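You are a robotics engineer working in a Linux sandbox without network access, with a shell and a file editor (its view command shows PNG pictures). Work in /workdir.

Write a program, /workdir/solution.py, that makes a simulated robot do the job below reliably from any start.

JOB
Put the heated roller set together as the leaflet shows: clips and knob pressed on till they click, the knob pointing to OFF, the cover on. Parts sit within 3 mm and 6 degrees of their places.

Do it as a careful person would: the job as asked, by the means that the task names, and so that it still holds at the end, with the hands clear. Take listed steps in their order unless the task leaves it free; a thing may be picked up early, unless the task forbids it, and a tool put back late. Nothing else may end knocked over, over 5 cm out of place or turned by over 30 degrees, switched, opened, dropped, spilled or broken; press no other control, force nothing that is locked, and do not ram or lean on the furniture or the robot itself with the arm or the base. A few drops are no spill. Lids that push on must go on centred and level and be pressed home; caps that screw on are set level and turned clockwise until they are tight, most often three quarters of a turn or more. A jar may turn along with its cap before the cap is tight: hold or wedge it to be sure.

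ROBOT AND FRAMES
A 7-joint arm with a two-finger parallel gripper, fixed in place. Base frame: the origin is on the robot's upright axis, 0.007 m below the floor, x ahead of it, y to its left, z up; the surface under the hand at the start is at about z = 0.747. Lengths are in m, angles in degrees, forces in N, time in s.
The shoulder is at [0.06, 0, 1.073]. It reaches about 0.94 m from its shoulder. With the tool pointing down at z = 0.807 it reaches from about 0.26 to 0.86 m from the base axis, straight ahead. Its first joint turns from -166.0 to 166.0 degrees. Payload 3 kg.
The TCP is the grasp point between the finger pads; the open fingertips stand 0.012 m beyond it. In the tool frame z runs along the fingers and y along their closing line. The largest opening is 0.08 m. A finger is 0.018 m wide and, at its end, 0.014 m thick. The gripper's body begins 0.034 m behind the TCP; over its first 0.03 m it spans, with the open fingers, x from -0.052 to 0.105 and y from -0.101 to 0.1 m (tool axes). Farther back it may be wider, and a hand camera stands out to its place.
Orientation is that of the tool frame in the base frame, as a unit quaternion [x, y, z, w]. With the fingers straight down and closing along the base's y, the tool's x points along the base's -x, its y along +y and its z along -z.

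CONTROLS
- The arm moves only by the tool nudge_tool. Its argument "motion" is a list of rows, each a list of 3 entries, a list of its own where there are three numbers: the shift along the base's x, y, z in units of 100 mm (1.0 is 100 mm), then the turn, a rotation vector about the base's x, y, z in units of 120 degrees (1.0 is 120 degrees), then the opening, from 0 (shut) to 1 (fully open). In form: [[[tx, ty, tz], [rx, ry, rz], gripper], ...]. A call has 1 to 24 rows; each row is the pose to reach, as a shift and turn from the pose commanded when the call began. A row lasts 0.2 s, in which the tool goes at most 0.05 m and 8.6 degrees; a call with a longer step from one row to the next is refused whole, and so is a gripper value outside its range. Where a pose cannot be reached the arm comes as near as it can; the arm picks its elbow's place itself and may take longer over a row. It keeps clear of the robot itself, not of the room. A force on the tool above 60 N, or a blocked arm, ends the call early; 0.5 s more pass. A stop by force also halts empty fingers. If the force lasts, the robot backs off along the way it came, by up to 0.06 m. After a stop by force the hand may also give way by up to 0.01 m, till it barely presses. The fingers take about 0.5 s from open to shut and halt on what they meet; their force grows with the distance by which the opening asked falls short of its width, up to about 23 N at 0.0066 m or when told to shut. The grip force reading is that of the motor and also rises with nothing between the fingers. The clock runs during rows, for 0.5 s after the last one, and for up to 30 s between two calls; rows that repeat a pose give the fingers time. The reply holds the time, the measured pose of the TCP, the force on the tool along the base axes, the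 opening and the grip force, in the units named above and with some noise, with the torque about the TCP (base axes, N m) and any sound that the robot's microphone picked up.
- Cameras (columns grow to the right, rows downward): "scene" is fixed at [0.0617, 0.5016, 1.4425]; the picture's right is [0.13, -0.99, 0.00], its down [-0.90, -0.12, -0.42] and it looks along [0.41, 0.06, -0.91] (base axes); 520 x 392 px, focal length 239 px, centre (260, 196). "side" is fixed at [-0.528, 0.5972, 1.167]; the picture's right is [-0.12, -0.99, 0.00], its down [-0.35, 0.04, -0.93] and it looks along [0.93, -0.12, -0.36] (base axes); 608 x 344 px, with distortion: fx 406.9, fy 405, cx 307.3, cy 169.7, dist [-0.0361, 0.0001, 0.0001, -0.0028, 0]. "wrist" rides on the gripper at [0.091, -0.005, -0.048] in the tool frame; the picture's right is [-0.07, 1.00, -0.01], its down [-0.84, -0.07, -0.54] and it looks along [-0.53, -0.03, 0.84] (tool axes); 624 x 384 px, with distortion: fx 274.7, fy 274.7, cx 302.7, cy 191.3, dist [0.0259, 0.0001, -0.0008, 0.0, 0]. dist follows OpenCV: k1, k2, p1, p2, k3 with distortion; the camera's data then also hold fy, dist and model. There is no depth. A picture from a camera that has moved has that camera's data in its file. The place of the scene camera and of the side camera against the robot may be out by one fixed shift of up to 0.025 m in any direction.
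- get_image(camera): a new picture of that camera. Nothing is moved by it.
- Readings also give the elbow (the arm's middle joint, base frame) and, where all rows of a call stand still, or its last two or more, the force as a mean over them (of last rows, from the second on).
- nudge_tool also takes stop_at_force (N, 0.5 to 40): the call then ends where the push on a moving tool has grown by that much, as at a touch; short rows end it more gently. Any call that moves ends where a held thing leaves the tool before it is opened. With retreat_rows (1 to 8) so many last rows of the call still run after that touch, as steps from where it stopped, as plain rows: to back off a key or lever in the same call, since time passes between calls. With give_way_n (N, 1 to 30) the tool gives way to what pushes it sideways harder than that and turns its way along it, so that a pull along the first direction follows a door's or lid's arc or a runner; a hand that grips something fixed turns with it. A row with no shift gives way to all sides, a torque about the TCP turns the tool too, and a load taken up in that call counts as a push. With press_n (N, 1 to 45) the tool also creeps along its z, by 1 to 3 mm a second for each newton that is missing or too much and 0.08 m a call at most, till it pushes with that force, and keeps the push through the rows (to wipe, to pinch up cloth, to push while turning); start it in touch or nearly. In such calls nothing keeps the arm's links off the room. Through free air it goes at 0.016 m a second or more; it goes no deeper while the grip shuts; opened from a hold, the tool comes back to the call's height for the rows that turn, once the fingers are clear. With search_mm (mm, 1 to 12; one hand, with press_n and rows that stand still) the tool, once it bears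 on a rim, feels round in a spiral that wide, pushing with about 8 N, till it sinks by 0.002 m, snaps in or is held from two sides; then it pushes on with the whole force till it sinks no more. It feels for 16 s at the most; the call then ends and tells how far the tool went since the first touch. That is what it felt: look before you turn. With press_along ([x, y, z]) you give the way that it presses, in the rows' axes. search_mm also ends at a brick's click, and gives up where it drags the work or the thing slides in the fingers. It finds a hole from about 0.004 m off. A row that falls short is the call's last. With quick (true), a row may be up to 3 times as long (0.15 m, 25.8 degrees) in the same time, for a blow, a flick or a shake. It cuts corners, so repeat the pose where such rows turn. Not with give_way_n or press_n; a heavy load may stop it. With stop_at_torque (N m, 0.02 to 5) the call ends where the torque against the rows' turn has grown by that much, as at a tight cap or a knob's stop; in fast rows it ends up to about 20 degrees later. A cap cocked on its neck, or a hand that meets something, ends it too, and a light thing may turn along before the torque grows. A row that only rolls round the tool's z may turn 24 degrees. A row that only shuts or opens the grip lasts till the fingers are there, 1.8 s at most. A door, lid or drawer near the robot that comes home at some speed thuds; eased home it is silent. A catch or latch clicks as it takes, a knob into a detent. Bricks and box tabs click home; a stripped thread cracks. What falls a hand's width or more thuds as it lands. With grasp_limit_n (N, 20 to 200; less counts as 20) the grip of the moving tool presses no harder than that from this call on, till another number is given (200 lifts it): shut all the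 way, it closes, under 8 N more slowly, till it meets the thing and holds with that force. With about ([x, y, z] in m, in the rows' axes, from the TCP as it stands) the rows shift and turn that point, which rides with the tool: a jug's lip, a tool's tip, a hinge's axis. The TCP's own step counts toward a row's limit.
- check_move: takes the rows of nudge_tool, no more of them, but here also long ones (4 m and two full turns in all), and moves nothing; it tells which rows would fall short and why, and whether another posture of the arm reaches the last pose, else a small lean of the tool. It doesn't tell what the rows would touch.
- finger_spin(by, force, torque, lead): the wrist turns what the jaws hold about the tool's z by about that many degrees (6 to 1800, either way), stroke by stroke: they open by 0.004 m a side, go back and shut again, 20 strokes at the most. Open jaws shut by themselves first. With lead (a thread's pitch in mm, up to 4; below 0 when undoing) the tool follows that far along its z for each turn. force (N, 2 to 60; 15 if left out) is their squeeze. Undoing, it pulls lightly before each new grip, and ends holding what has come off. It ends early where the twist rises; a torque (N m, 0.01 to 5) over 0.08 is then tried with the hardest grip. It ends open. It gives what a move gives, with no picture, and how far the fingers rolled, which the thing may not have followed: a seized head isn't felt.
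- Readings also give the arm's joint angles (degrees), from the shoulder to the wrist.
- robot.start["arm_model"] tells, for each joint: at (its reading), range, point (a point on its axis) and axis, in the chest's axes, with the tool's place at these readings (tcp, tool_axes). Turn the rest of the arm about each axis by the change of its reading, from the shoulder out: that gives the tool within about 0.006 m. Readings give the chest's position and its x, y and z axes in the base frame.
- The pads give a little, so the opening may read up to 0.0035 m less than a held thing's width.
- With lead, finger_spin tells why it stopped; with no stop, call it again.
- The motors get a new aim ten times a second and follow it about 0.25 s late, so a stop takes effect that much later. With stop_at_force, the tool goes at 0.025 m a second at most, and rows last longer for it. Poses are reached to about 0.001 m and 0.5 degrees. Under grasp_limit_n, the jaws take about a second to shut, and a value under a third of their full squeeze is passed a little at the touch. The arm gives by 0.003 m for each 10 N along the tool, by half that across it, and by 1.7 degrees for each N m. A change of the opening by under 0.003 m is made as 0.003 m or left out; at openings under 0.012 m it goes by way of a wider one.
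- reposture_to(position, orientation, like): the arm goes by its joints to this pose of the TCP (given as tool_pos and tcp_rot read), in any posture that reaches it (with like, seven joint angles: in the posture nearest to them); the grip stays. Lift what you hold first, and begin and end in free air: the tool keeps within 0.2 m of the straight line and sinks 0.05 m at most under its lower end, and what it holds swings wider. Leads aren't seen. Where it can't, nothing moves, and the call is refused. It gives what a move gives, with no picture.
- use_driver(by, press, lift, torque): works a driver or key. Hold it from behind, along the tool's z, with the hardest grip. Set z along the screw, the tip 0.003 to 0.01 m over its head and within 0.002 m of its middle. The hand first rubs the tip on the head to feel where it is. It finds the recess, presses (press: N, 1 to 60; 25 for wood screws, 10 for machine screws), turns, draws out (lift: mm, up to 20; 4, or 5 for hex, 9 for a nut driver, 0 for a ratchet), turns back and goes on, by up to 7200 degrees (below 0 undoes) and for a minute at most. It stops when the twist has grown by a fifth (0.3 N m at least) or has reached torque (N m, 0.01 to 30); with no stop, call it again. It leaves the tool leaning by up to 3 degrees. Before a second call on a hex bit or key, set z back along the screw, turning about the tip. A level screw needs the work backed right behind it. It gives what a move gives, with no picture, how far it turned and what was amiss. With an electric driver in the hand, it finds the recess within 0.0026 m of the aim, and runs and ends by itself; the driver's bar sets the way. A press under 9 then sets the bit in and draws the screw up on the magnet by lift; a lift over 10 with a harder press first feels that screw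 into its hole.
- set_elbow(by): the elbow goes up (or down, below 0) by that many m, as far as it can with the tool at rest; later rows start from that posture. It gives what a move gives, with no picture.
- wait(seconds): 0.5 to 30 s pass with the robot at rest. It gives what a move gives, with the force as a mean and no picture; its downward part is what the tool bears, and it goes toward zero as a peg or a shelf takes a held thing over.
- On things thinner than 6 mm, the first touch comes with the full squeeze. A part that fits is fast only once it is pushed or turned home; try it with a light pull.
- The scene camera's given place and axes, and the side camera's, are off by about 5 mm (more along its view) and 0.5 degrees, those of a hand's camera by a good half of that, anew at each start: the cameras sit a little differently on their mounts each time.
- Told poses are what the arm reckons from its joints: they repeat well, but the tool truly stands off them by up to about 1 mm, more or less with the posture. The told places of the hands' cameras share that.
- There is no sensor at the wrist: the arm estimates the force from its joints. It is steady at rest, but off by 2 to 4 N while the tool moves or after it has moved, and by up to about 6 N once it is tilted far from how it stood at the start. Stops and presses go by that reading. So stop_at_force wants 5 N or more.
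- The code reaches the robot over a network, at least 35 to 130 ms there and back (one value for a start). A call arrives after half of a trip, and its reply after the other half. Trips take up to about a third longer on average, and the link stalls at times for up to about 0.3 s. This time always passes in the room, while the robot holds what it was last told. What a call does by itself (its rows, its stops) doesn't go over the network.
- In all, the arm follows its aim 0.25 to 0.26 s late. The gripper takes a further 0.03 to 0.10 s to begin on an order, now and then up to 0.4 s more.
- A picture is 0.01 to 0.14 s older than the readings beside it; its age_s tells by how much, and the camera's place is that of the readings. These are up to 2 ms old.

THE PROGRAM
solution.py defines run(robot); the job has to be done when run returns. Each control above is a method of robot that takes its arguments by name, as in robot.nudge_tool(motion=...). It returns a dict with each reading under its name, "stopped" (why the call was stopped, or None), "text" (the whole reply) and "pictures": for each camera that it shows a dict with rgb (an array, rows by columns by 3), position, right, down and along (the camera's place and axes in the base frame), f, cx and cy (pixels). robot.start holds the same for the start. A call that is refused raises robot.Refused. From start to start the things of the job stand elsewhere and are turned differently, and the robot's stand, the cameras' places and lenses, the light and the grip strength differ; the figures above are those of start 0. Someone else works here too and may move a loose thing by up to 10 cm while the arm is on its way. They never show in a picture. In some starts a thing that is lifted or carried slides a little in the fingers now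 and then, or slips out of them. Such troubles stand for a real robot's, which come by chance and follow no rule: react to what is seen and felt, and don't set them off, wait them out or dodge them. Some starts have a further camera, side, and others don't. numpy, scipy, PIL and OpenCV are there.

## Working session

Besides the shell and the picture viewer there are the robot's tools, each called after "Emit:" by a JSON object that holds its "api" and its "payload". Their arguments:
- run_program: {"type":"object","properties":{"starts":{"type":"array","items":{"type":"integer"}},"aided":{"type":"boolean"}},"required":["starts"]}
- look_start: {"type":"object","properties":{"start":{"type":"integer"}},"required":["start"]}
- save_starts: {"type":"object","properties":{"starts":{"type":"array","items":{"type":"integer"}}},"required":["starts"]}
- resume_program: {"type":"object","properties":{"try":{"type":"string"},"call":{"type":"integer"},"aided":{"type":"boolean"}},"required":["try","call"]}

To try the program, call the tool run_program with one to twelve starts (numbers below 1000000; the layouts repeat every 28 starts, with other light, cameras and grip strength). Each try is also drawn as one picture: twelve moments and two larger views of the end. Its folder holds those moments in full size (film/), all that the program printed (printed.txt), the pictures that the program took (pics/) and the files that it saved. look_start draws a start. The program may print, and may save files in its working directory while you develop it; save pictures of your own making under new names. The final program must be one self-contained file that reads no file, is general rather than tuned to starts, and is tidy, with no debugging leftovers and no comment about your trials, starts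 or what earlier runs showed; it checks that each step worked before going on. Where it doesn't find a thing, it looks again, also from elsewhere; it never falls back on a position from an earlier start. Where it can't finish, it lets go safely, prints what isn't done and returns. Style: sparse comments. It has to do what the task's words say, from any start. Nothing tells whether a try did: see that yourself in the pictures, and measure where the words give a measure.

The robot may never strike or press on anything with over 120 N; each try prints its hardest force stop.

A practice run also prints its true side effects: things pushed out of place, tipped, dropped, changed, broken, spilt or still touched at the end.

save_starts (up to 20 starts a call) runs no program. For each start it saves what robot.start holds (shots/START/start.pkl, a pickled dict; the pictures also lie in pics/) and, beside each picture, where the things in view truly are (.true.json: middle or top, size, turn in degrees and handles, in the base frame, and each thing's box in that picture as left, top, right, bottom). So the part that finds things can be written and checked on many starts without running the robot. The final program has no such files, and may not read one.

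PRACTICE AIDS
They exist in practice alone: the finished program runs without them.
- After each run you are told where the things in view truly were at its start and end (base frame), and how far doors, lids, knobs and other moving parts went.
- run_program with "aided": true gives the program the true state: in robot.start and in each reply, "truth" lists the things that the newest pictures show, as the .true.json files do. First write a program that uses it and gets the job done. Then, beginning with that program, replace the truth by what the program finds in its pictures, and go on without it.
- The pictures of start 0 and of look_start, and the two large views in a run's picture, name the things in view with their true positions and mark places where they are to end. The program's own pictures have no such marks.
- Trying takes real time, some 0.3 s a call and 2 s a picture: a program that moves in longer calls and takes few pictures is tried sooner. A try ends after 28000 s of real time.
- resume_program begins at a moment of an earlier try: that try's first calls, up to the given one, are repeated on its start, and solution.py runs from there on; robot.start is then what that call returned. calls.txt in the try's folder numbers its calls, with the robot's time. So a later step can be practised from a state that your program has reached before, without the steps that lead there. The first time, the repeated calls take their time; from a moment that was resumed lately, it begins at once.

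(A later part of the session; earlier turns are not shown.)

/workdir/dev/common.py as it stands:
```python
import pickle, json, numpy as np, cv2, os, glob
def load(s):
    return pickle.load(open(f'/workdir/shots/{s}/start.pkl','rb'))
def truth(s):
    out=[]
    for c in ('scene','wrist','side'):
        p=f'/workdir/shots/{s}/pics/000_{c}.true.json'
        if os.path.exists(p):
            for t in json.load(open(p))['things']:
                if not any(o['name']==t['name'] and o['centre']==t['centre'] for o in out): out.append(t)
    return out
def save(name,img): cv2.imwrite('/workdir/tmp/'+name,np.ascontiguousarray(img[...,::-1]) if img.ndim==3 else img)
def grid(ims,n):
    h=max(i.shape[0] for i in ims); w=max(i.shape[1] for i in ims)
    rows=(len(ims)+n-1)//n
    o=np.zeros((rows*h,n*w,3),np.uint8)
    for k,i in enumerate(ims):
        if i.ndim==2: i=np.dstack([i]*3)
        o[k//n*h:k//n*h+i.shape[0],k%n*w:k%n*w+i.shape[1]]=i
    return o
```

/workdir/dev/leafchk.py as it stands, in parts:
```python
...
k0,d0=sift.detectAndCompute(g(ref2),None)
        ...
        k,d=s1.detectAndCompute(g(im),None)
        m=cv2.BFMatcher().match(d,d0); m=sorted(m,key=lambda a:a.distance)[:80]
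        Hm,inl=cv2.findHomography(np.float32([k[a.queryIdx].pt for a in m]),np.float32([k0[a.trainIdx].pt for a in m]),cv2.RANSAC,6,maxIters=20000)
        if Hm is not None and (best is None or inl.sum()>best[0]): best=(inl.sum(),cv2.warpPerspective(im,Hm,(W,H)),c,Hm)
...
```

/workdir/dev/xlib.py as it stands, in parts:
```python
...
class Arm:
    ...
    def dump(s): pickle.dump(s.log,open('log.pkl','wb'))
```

View /workdir/tmp/a.png

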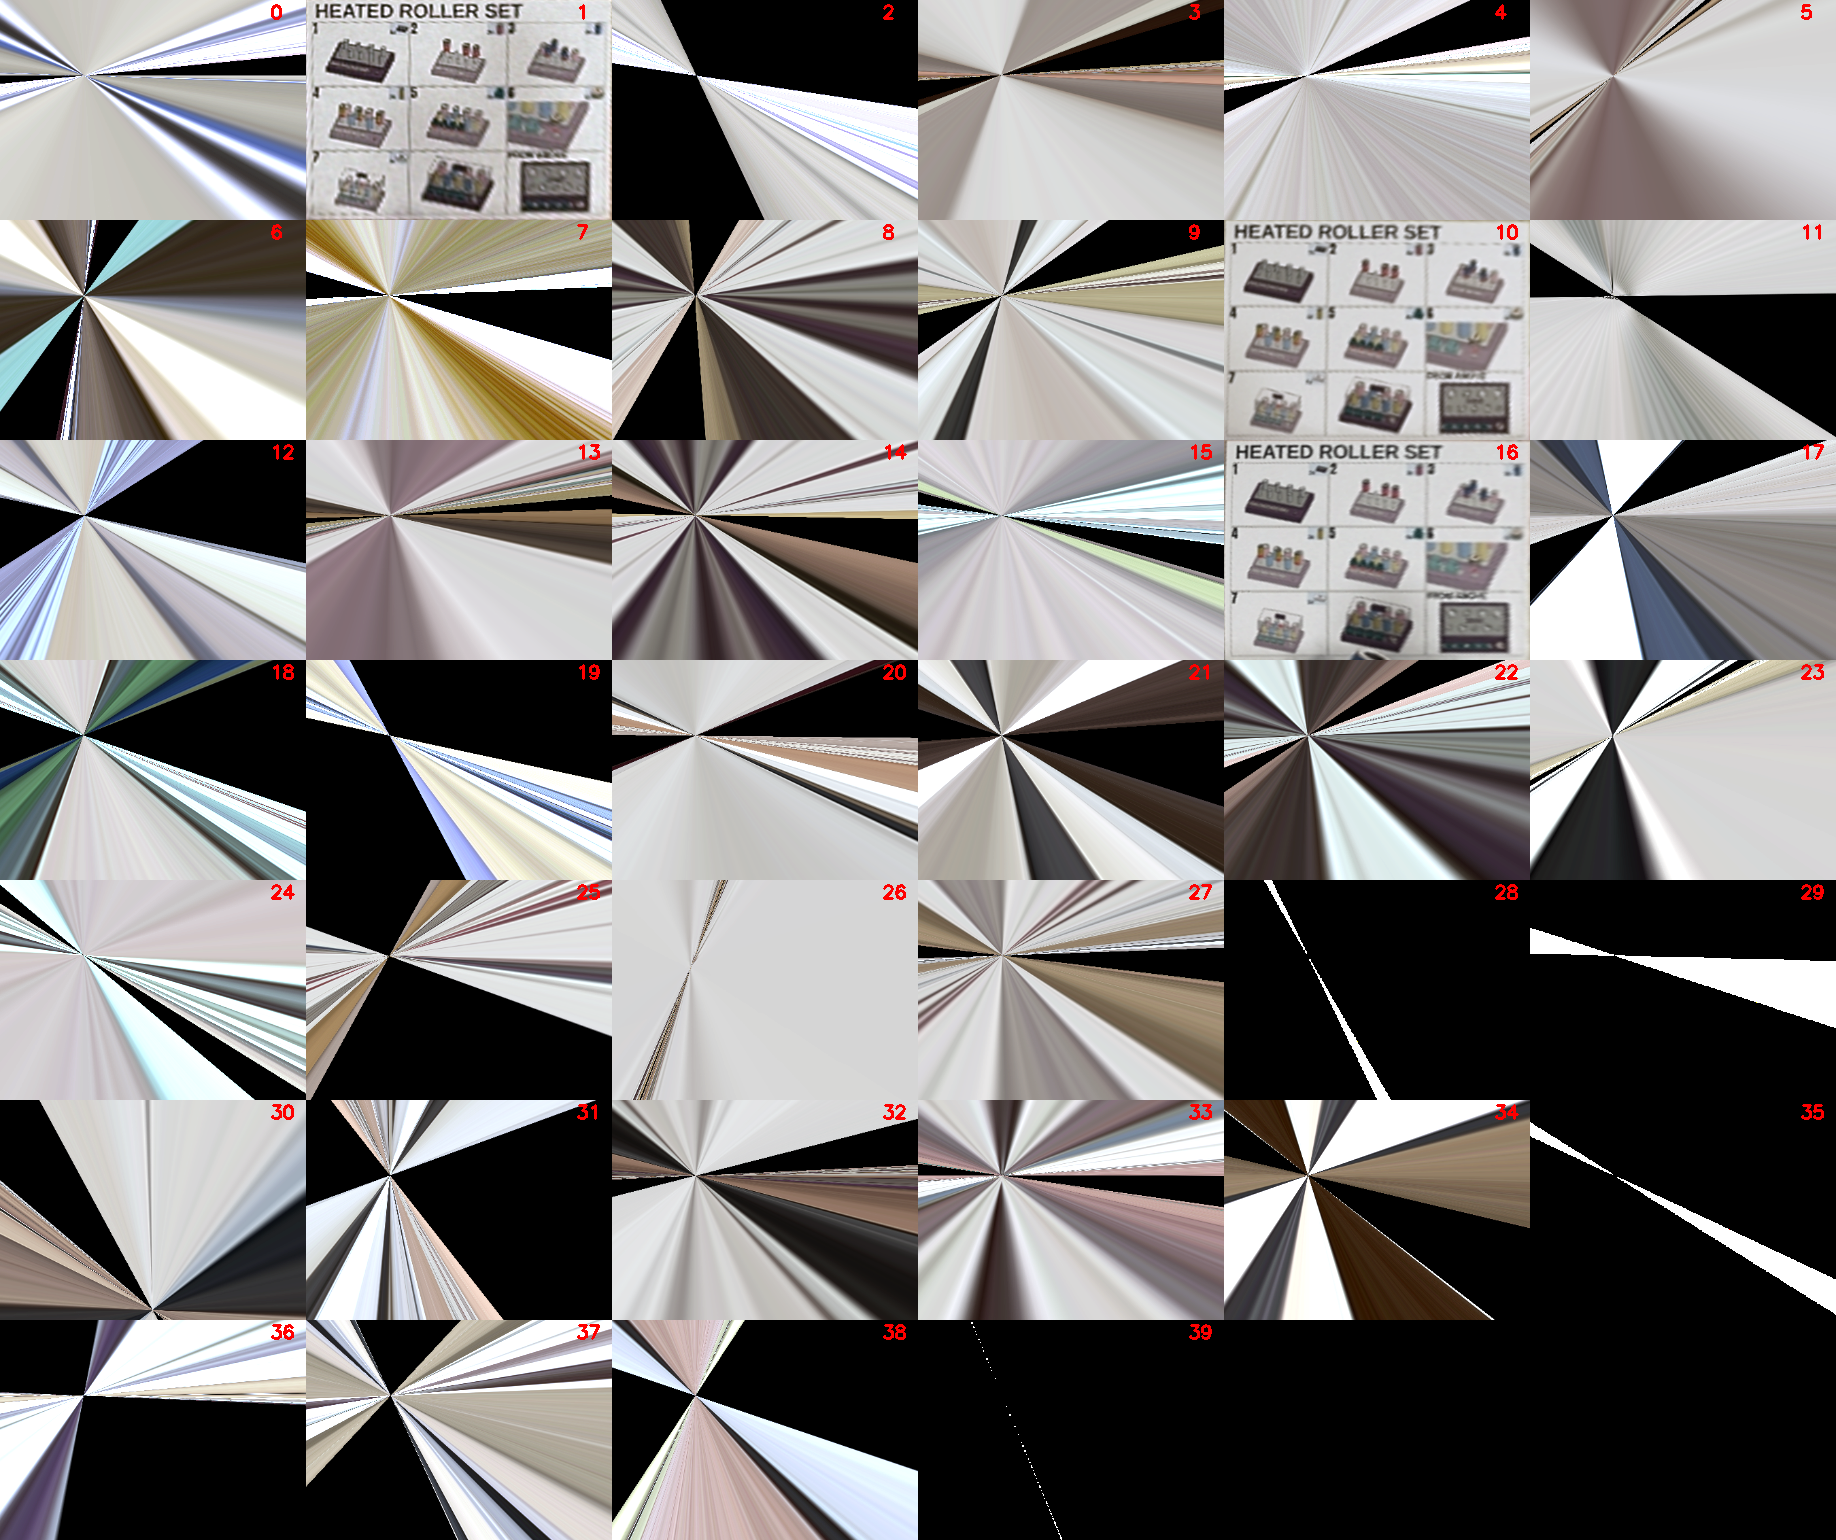

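Emit:
{"api": "run_program", "payload": {"starts": [1], "aided": true}}

```text
start 1: the program ran to its end; ended at 83 s after 67 calls; force stops 3, the hardest at 135 N; side effects: none; picture: runs/005_start1/film.png
truly, at the start (base frame, m): plum roller base middle [0.428, 0.421, 0.776], turned -33.0 degrees; pink set roller middle [0.412, 0.759, 0.768], turned 25.0 degrees; blue set roller middle [0.174, 0.425, 0.768], turned -64.0 degrees; pink set roller middle [0.469, 0.571, 0.768], turned -16.0 degrees; pink set roller middle [0.222, 0.727, 0.768], turned 117.0 degrees; yellow set roller middle [0.175, 0.574, 0.768], turned 102.0 degrees; blue set roller middle [0.564, 0.486, 0.768], turned -16.0 degrees; yellow set roller middle [0.314, 0.314, 0.768], turned 152.0 degrees; blue set roller middle [0.219, 0.476, 0.768], turned -164.0 degrees; yellow set roller middle [0.389, 0.636, 0.768], turned 178.0 degrees; clear roller cover middle [0.736, 0.002, 0.786], turned -85.0 degrees; teal claw clip middle [0.438, 0.226, 0.748], turned -148.0 degrees; teal claw clip middle [0.556, 0.063, 0.748], turned -129.0 degrees; teal claw clip middle [0.468, 0.119, 0.748], turned -100.0 degrees; teal claw clip middle [0.602, 0.301, 0.748], turned -152.0 degrees; cream heat knob middle [0.267, 0.302, 0.746], turned -120.0 degrees
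truly, at the end (base frame, m): plum roller base middle [0.442, 0.431, 0.776], turned -29.0 degrees; pink set roller middle [0.412, 0.759, 0.768], turned 25.0 degrees; blue set roller middle [0.174, 0.425, 0.768], turned -64.0 degrees; pink set roller middle [0.469, 0.571, 0.768], turned -16.0 degrees; pink set roller middle [0.222, 0.727, 0.768], turned 117.0 degrees; yellow set roller middle [0.175, 0.574, 0.768], turned 102.0 degrees; blue set roller middle [0.564, 0.486, 0.768], turned -16.0 degrees; yellow set roller middle [0.314, 0.314, 0.768], turned 152.0 degrees; blue set roller middle [0.219, 0.476, 0.768], turned -164.0 degrees; yellow set roller middle [0.389, 0.636, 0.768], turned 178.0 degrees; clear roller cover middle [0.754, -0.004, 0.786], turned -90.0 degrees; teal claw clip middle [0.438, 0.226, 0.748], turned -148.0 degrees; teal claw clip middle [0.556, 0.063, 0.748], turned -129.0 degrees; teal claw clip middle [0.467, 0.119, 0.748], turned -100.0 degrees; teal claw clip middle [0.602, 0.301, 0.748], turned -152.0 degrees; cream heat knob middle [0.267, 0.302, 0.746], turned -120.0 degrees
-39 None
6 None
51 None
96 None
141 None
51 [200.0, -210.0] [10.1, 26.1, -0.5, 132.0, 0.9, 21.6, -42.2]
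6 [160.0, -250.0] [26.7, 28.5, -17.4, 129.5, 20.2, 24.7, -13.0]
-39 [120.0, -290.0] [64.6, 47.2, -55.8, 126.8, 63.9, 42.5, 2.3]
STOP time: 19.8
tool_pos: [0.556, 0.0619, 0.7735]
tcp_rot: [0.319, 0.899, -0.1, 0.284]
force: [-3.1, 1.2, 1.2]
torque: [-0.36, -0.23, -0.03]
finger_gap: 0.0801
finger_force: 0.2
joint angles: [76.7, 56.4, -45.4, 131.5, 95.3, 1.4, -8.1]
elbow: [0.1849, 0.2741, 1.2001]
joints allow a turn about the tool's z of: [200.0, -210.0]
chest position: [-0.0003, -0.0004, 1.0731]
chest axes: [[1.0, 0.0, 0.0001], [0.0, 1.0, 0.0001], [-0.0001, -0.0001, 1.0]]
stops so far: 1, the hardest at 65 N
stopped in row 1: the force on the tool passed its limit at 65 N (the readings are from after the stop); the commanded pose is now the measured one
-84 [80.0, -340.0] [68.7, 48.8, -59.3, 130.2, 68.2, 44.0, 43.8]
-129 [30.0, -360.0] [76.2, 53.8, -64.7, 133.3, 74.6, 49.2, 86.3]
STOP time: 57.4
tool_pos: [0.2763, 0.3394, 0.8121]
tcp_rot: [-0.37, 0.899, -0.093, -0.216]
force: [-3.0, 2.3, 2.5]
torque: [-0.25, -0.42, -0.09]
finger_gap: 0.0798
finger_force: 0.1
joint angles: [88.7, 21.7, -31.6, 135.6, 19.7, 54.9, -4.1]
elbow: [0.1071, 0.181, 1.341]
joints allow a turn about the tool's z of: [150.0, -220.0]
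chest position: [-0.0002, -0.0002, 1.0731]
chest axes: [[1.0, 0.0, 0.0], [0.0, 1.0, 0.0], [0.0, 0.0, 1.0]]
stops so far: 2, the hardest at 135 N
stopped in row 4: the force on the tool passed its limit at 135 N (the readings are from after the stop); the commanded pose is now the measured one
STOP time: 65.5
tool_pos: [0.4972, 0.3607, 0.8005]
tcp_rot: [-0.466, 0.847, -0.12, -0.227]
force: [-1.7, 1.7, 2.1]
torque: [-0.33, -0.44, -0.06]
finger_gap: 0.0801
finger_force: 0.1
joint angles: [68.5, 47.1, -31.2, 96.1, 14.9, 72.1, -26.0]
elbow: [0.202, 0.2441, 1.2361]
joints allow a turn about the tool's z of: [160.0, -200.0]
chest position: [-0.0005, -0.0006, 1.0731]
chest axes: [[1.0, 0.0, 0.0003], [0.0, 1.0, 0.0004], [-0.0003, -0.0004, 1.0]]
stops so far: 3, the hardest at 135 N
stopped in row 7: the force on the tool passed its limit at 105 N (the readings are from after the stop); the commanded pose is now the measured one
```

```bash
cd /workdir/dev; cat >> common.py <<'E'
def proj(p,X):
    X=np.asarray(X,float)-p['position']
    z=X@p['along']; x=X@p['right']/z; y=X@p['down']/z
    k=p.get('dist',np.zeros(5)); r=x*x+y*y; f=1+k[0]*r+k[1]*r*r+k[4]*r**3
    xd=x*f+2*k[2]*x*y+k[3]*(r+2*x*x); yd=y*f+k[2]*(r+2*y*y)+2*k[3]*x*y
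    return np.stack([xd*p['f']+p['cx'],yd*p.get('fy',p['f'])+p['cy']],-1)
def crop(p,X,half,size,gamma=.7,flip=True):
    u,v=proj(p,X); s=size/(2*half)*(-1 if flip else 1)
    M=np.array([[s,0,size/2-u*s],[0,s,size/2-v*s]])
    o=cv2.warpAffine(p['rgb'],M,(size,size),flags=cv2.INTER_CUBIC)
    return (255*(o/255.)**gamma).astype(np.uint8)
def log(run):
    d=glob.glob(f'/workdir/runs/{run:03d}_*')[0]
    return pickle.load(open(d+'/log.pkl','rb'))
E
python3 -c "
from common import *
L=log(5)
save('a.png',grid([crop(r['pictures']['wrist'],[0.556,0.063,0.748],75,400) for n,r in L if n=='clip'],4))
save('b.png',grid([r['pictures']['wrist']['rgb'][::-1,::-1] for n,r in L if n!='clip'],3))
"
```

```text
(no output)
```

View /workdir/tmp/a.png

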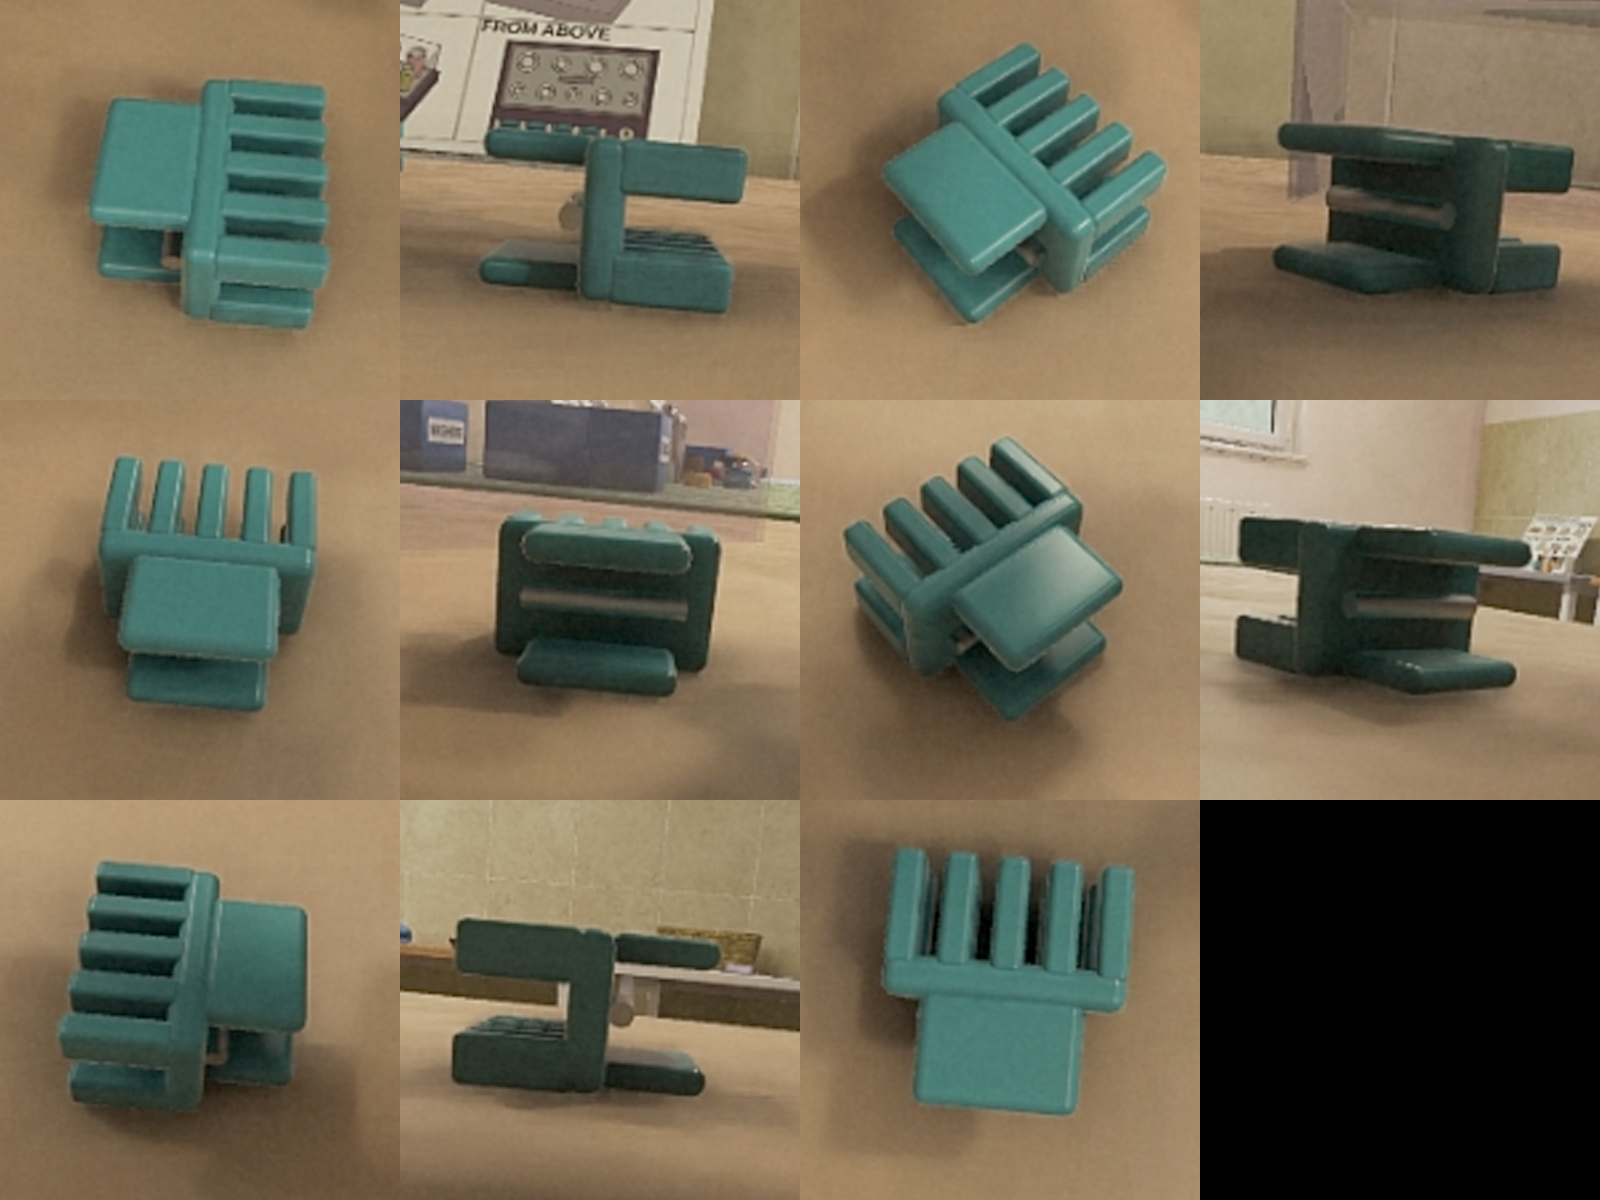

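View /workdir/tmp/b.png

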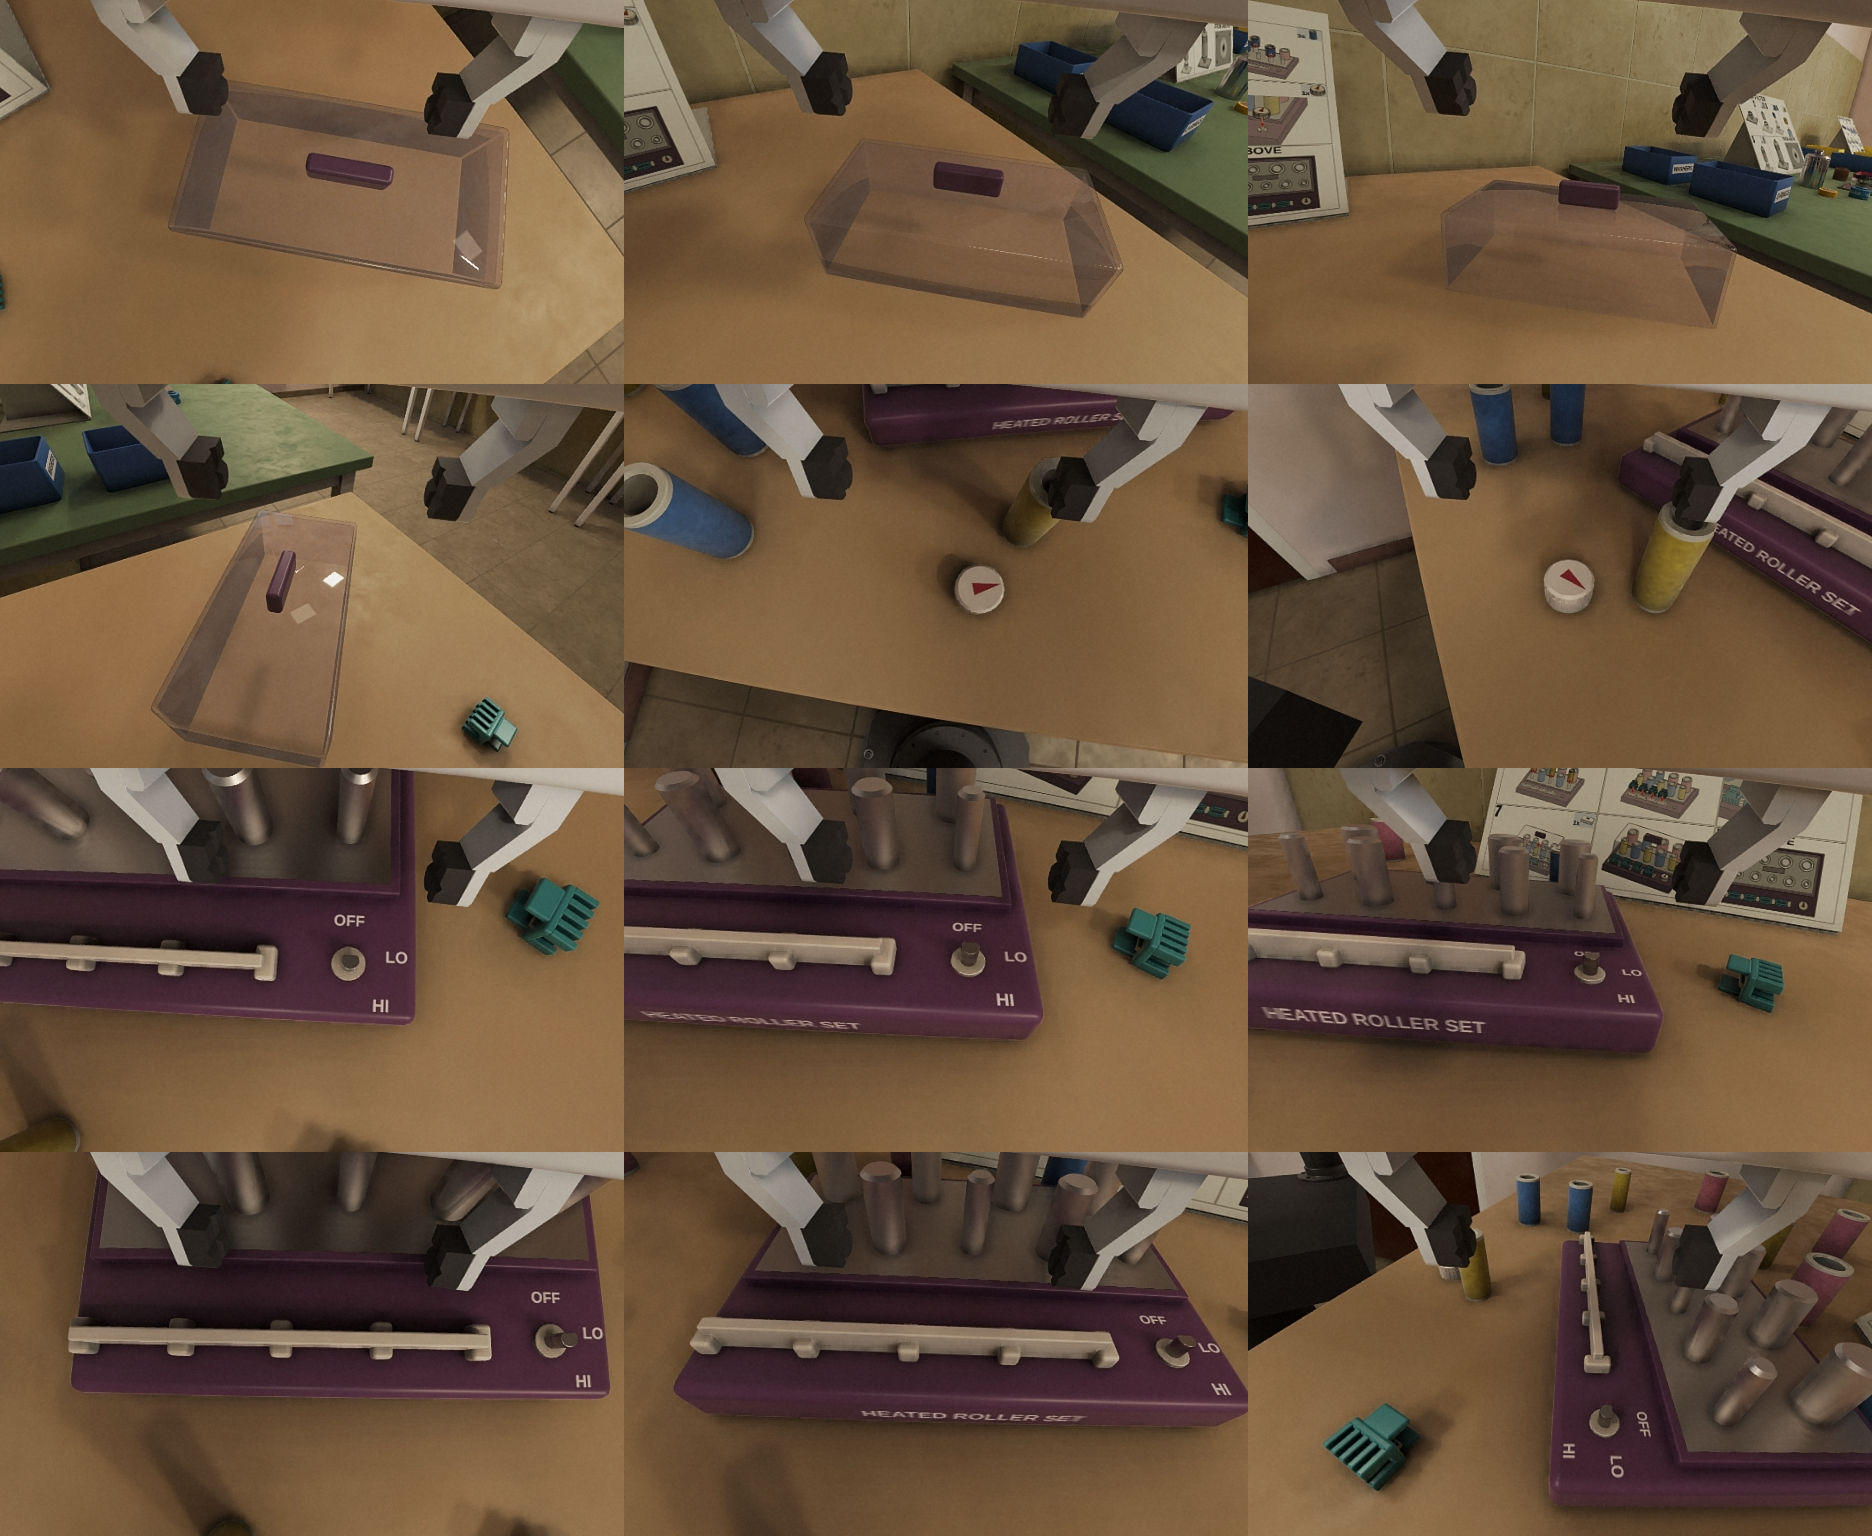

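```bash
cd /workdir/dev
python3 - <<'E'
import re
s=open('leafchk.py').read()
s=s.replace("m=cv2.BFMatcher().match(d,d0); m=sorted(m,key=lambda a:a.distance)[:80]","m=cv2.BFMatcher(crossCheck=True).match(d,d0); m=sorted(m,key=lambda a:a.distance); u={}\n        for a in m:\n            if k0[a.trainIdx].size>4: u.setdefault(tuple(np.int32(k0[a.trainIdx].pt)//14),a)\n        m=list(u.values())[:100]")
s=s.replace("cv2.RANSAC,6","cv2.USAC_MAGSAC,5")
open('leafchk.py','w').write(s)
E
python3 leafchk.py
```

```text
(no output)
```

View /workdir/tmp/a.png

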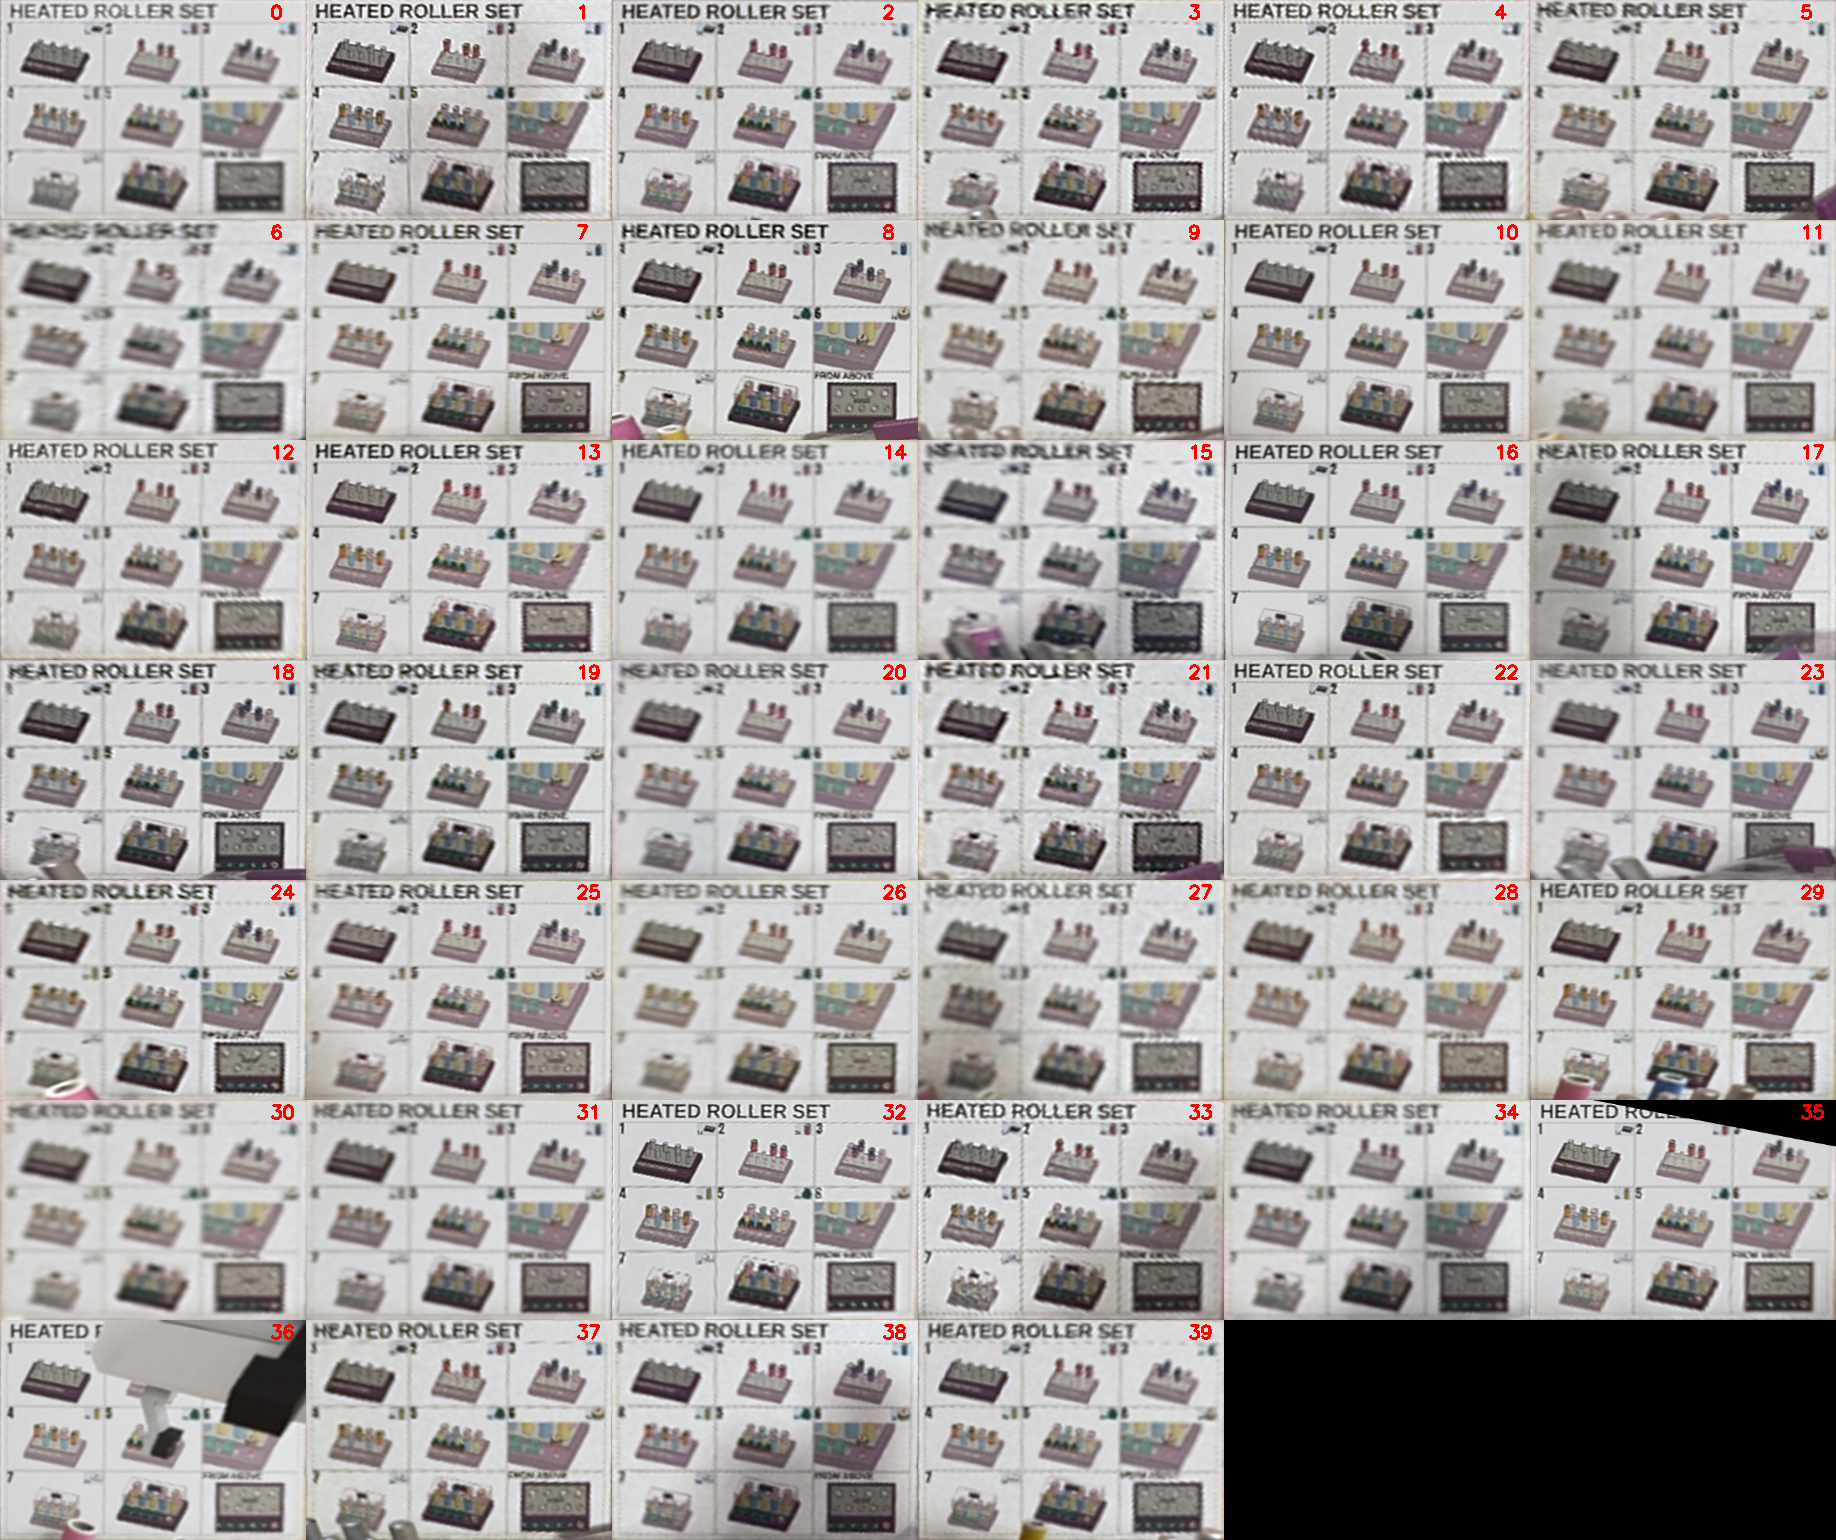

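```bash
cd /workdir/dev; cat > leafpose.py <<'E'
from common import *
from scipy.optimize import least_squares
from scipy.spatial.transform import Rotation as Rot
res=pickle.load(open('leafH.pkl','rb'))
np.set_printoptions(precision=3,suppress=True,linewidth=200)
out={}
for s in range(40):
    d=load(s); n,c,H=res[s]; p=d['pictures'][c]; T=truth(s); zt=T[0]['foot_top_z'][0]
    g=np.array([[u,v] for u in (40,225,410) for v in (30,160,290)],float)
    px=cv2.perspectiveTransform(g[None],np.linalg.inv(H))[0]/2-.25
    def P(x):
        a=x[2]; f=np.array([np.cos(a),np.sin(a),0]); e=np.array([np.sin(a),-np.cos(a),0]); u=f*np.sin(x[3])+np.array([0,0,np.cos(x[3])])
        return np.array([x[0],x[1],zt])+e*((g[:,:1]/450-.5)*x[4])+u*((1-g[:,1:]/324)*x[5])
    b=T[0]['centre']; a=np.arctan2(b[1],b[0])
    r=least_squares(lambda x:(proj(p,P(x))-px).ravel(),[.85*np.cos(a),.85*np.sin(a),a,.35,.45,.32]); x=r.x; out[s]=x
    w=d['pictures']['wrist']; R=Rot.from_quat(d['tcp_rot']).as_matrix()
    f=np.array([np.cos(x[2]),np.sin(x[2])]); e=np.array([f[1],-f[0]])
    Q=np.array([t['centre'][:2] for t in T])-x[:2]
    print(s,x[:2],np.degrees(x[2:4]).round(),x[4:],'things f',(Q@f).min().round(2),(Q@f).max().round(2),'e',(Q@e).min().round(2),(Q@e).max().round(2),'| cam',R.T@(w['position']-d['tool_pos']),R.T@w['along'],w['rgb'].shape[:2],w['f'])
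pickle.dump(out,open('leafpose.pkl','wb'))
save('a.png',grid([cv2.resize(load(s)['pictures']['wrist']['rgb'],(374,230),interpolation=cv2.INTER_AREA) for s in range(2,32)],5))
E
python3 leafpose.py
```

```text
0 [0.608 0.622] [57. 31.] [0.396 0.28 ] things f -0.46 -0.02 e -0.55 0.26 | cam [ 0.09  -0.006 -0.048] [-0.533 -0.028  0.846] (384, 624) 274.7
1 [0.681 0.492] [45. 30.] [0.445 0.315] things f -0.43 -0.0 e -0.49 0.38 | cam [ 0.087 -0.003 -0.052] [-0.626  0.007  0.78 ] (384, 624) 285.7
2 [0.619 0.657] [50. 30.] [0.4   0.286] things f -0.42 -0.09 e -0.33 0.55 | cam [ 0.093  0.    -0.052] [-0.508 -0.063  0.859] (384, 624) 272.0
3 [0.616 0.708] [58. 30.] [0.45  0.318] things f -0.49 -0.12 e -0.43 0.38 | cam [ 0.086 -0.002 -0.049] [-0.521  0.009  0.854] (384, 624) 246.7
4 [0.771 0.482] [39. 31.] [0.454 0.322] things f -0.42 -0.11 e -0.48 0.4 | cam [ 0.089  0.002 -0.052] [-0.535  0.038  0.844] (384, 624) 263.4
5 [0.789 0.278] [ 6. 30.] [0.409 0.291] things f -0.44 -0.12 e -0.3 0.6 | cam [ 0.088  0.    -0.05 ] [-0.544 -0.029  0.839] (384, 624) 262.6
6 [0.563 0.631] [35. 29.] [0.429 0.306] things f -0.4 -0.1 e -0.31 0.6 | cam [ 0.084  0.004 -0.05 ] [-0.552  0.05   0.832] (384, 624) 281.9
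7 [0.641 0.58 ] [52. 30.] [0.408 0.29 ] things f -0.44 -0.04 e -0.34 0.35 | cam [ 0.086 -0.001 -0.048] [-0.504 -0.008  0.864] (384, 624) 269.2
8 [0.729 0.601] [52. 30.] [0.451 0.325] things f -0.45 -0.0 e -0.47 0.29 | cam [ 0.092 -0.002 -0.049] [-0.617 -0.043  0.786] (384, 624) 298.8
9 [0.346 0.76 ] [83. 31.] [0.392 0.283] things f -0.45 -0.07 e -0.45 0.36 | cam [ 0.084  0.    -0.049] [-0.61  -0.015  0.792] (384, 624) 267.3
10 [0.513 0.625] [53. 30.] [0.432 0.308] things f -0.43 -0.07 e -0.41 0.43 | cam [ 0.086 -0.004 -0.05 ] [-0.529 -0.065  0.846] (384, 624) 285.2
11 [0.65  0.525] [42. 30.] [0.389 0.281] things f -0.44 0.01 e -0.4 0.43 | cam [ 0.087 -0.008 -0.051] [-0.555 -0.035  0.831] (384, 624) 253.7
12 [0.71  0.648] [45. 31.] [0.412 0.291] things f -0.45 -0.14 e -0.41 0.45 | cam [ 0.086 -0.005 -0.051] [-0.5   -0.042  0.865] (384, 624) 253.9
13 [0.699 0.498] [32. 30.] [0.413 0.293] things f -0.42 -0.11 e -0.39 0.51 | cam [ 0.086  0.003 -0.051] [-0.624 -0.033  0.781] (384, 624) 264.7
14 [0.536 0.702] [56. 30.] [0.412 0.294] things f -0.46 -0.06 e -0.43 0.5 | cam [ 0.085 -0.004 -0.053] [-0.614 -0.065  0.786] (384, 624) 257.2
15 [0.527 0.644] [56. 30.] [0.407 0.295] things f -0.44 -0.03 e -0.41 0.51 | cam [ 0.093 -0.003 -0.054] [-0.487  0.065  0.871] (384, 624) 289.8
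16 [0.703 0.533] [38. 30.] [0.446 0.317] things f -0.42 -0.05 e -0.3 0.47 | cam [ 0.092 -0.001 -0.049] [-0.551 -0.066  0.832] (384, 624) 267.5
17 [0.574 0.666] [56. 30.] [0.413 0.295] things f -0.49 -0.11 e -0.5 0.4 | cam [ 0.089 -0.004 -0.053] [-0.578 -0.055  0.814] (384, 624) 262.7
18 [0.52  0.666] [55. 30.] [0.428 0.305] things f -0.46 -0.05 e -0.41 0.46 | cam [ 0.092  0.001 -0.053] [-0.518  0.057  0.854] (384, 624) 261.9
19 [0.449 0.738] [48. 30.] [0.41  0.293] things f -0.43 -0.05 e -0.39 0.52 | cam [ 0.091 -0.003 -0.048] [-0.529  0.036  0.848] (384, 624) 295.7
20 [ 0.877 -0.066] [-10.  30.] [0.395 0.285] things f -0.5 -0.19 e -0.27 0.43 | cam [ 0.091 -0.002 -0.049] [-0.599  0.068  0.798] (384, 624) 290.9
21 [0.846 0.393] [34. 30.] [0.383 0.279] things f -0.45 -0.07 e -0.35 0.31 | cam [ 0.086 -0.004 -0.048] [-0.617 -0.038  0.786] (384, 624) 261.9
22 [0.506 0.691] [51. 32.] [0.441 0.308] things f -0.47 -0.07 e -0.35 0.58 | cam [ 0.094 -0.005 -0.053] [-0.552 -0.019  0.834] (384, 624) 282.7
23 [0.915 0.191] [ 8. 30.] [0.466 0.332] things f -0.43 -0.09 e -0.42 0.47 | cam [ 0.092 -0.007 -0.051] [-0.582 -0.028  0.813] (384, 624) 286.4
24 [0.639 0.734] [48. 30.] [0.421 0.303] things f -0.48 -0.07 e -0.29 0.6 | cam [ 0.083 -0.003 -0.048] [-0.606  0.057  0.793] (384, 624) 258.5
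25 [0.534 0.644] [60. 30.] [0.436 0.308] things f -0.51 0.04 e -0.42 0.46 | cam [ 0.09  -0.005 -0.049] [-0.507  0.039  0.861] (384, 624) 249.1
26 [0.607 0.51 ] [38. 30.] [0.402 0.288] things f -0.44 -0.04 e -0.36 0.47 | cam [ 0.091  0.    -0.051] [-0.587  0.025  0.809] (384, 624) 250.9
27 [0.75  0.449] [47. 28.] [0.403 0.288] things f -0.45 -0.04 e -0.5 0.43 | cam [ 0.087 -0.003 -0.049] [-0.62   0.013  0.785] (384, 624) 273.3
28 [0.601 0.674] [58. 30.] [0.394 0.283] things f -0.51 -0.06 e -0.52 0.29 | cam [ 0.087 -0.007 -0.049] [-0.565  0.061  0.823] (384, 624) 263.2
29 [0.696 0.481] [45. 30.] [0.45  0.318] things f -0.43 -0.0 e -0.51 0.37 | cam [ 0.088 -0.006 -0.048] [-0.567  0.007  0.824] (384, 624) 286.1
30 [0.618 0.684] [51. 30.] [0.397 0.286] things f -0.44 -0.11 e -0.32 0.57 | cam [ 0.087  0.004 -0.047] [-0.527  0.014  0.85 ] (384, 624) 305.4
31 [0.616 0.69 ] [59. 30.] [0.431 0.31 ] things f -0.48 -0.1 e -0.45 0.36 | cam [ 0.089 -0.006 -0.052] [-0.563  0.044  0.825] (384, 624) 267.6
32 [0.781 0.492] [38. 31.] [0.461 0.324] things f -0.44 -0.12 e -0.47 0.4 | cam [ 0.09  -0.002 -0.052] [-0.604 -0.034  0.796] (384, 624) 276.6
33 [0.801 0.238] [ 6. 31.] [0.41  0.292] things f -0.45 -0.12 e -0.35 0.56 | cam [ 0.092  0.003 -0.053] [-0.576 -0.043  0.817] (384, 624) 280.4
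34 [0.556 0.651] [35. 30.] [0.427 0.305] things f -0.4 -0.11 e -0.29 0.62 | cam [ 0.092 -0.004 -0.054] [-0.526 -0.031  0.85 ] (384, 624) 275.4
35 [0.672 0.602] [51. 32.] [0.413 0.29 ] things f -0.48 -0.08 e -0.35 0.34 | cam [ 0.091  0.004 -0.051] [-0.559 -0.015  0.829] (384, 624) 314.2
36 [0.741 0.584] [52. 30.] [0.46  0.326] things f -0.44 0.0 e -0.49 0.27 | cam [ 0.084  0.002 -0.049] [-0.628 -0.011  0.778] (384, 624) 251.1
37 [0.352 0.747] [83. 31.] [0.401 0.29 ] things f -0.44 -0.06 e -0.45 0.35 | cam [ 0.084  0.003 -0.051] [-0.533 -0.017  0.846] (384, 624) 254.5
38 [0.493 0.64 ] [54. 30.] [0.428 0.306] things f -0.43 -0.07 e -0.39 0.45 | cam [ 0.084  0.003 -0.052] [-0.628 -0.013  0.778] (384, 624) 294.4
39 [0.654 0.527] [42. 30.] [0.398 0.283] things f -0.44 0.01 e -0.39 0.43 | cam [ 0.088  0.002 -0.049] [-0.513 -0.057  0.856] (384, 624) 275.3
```

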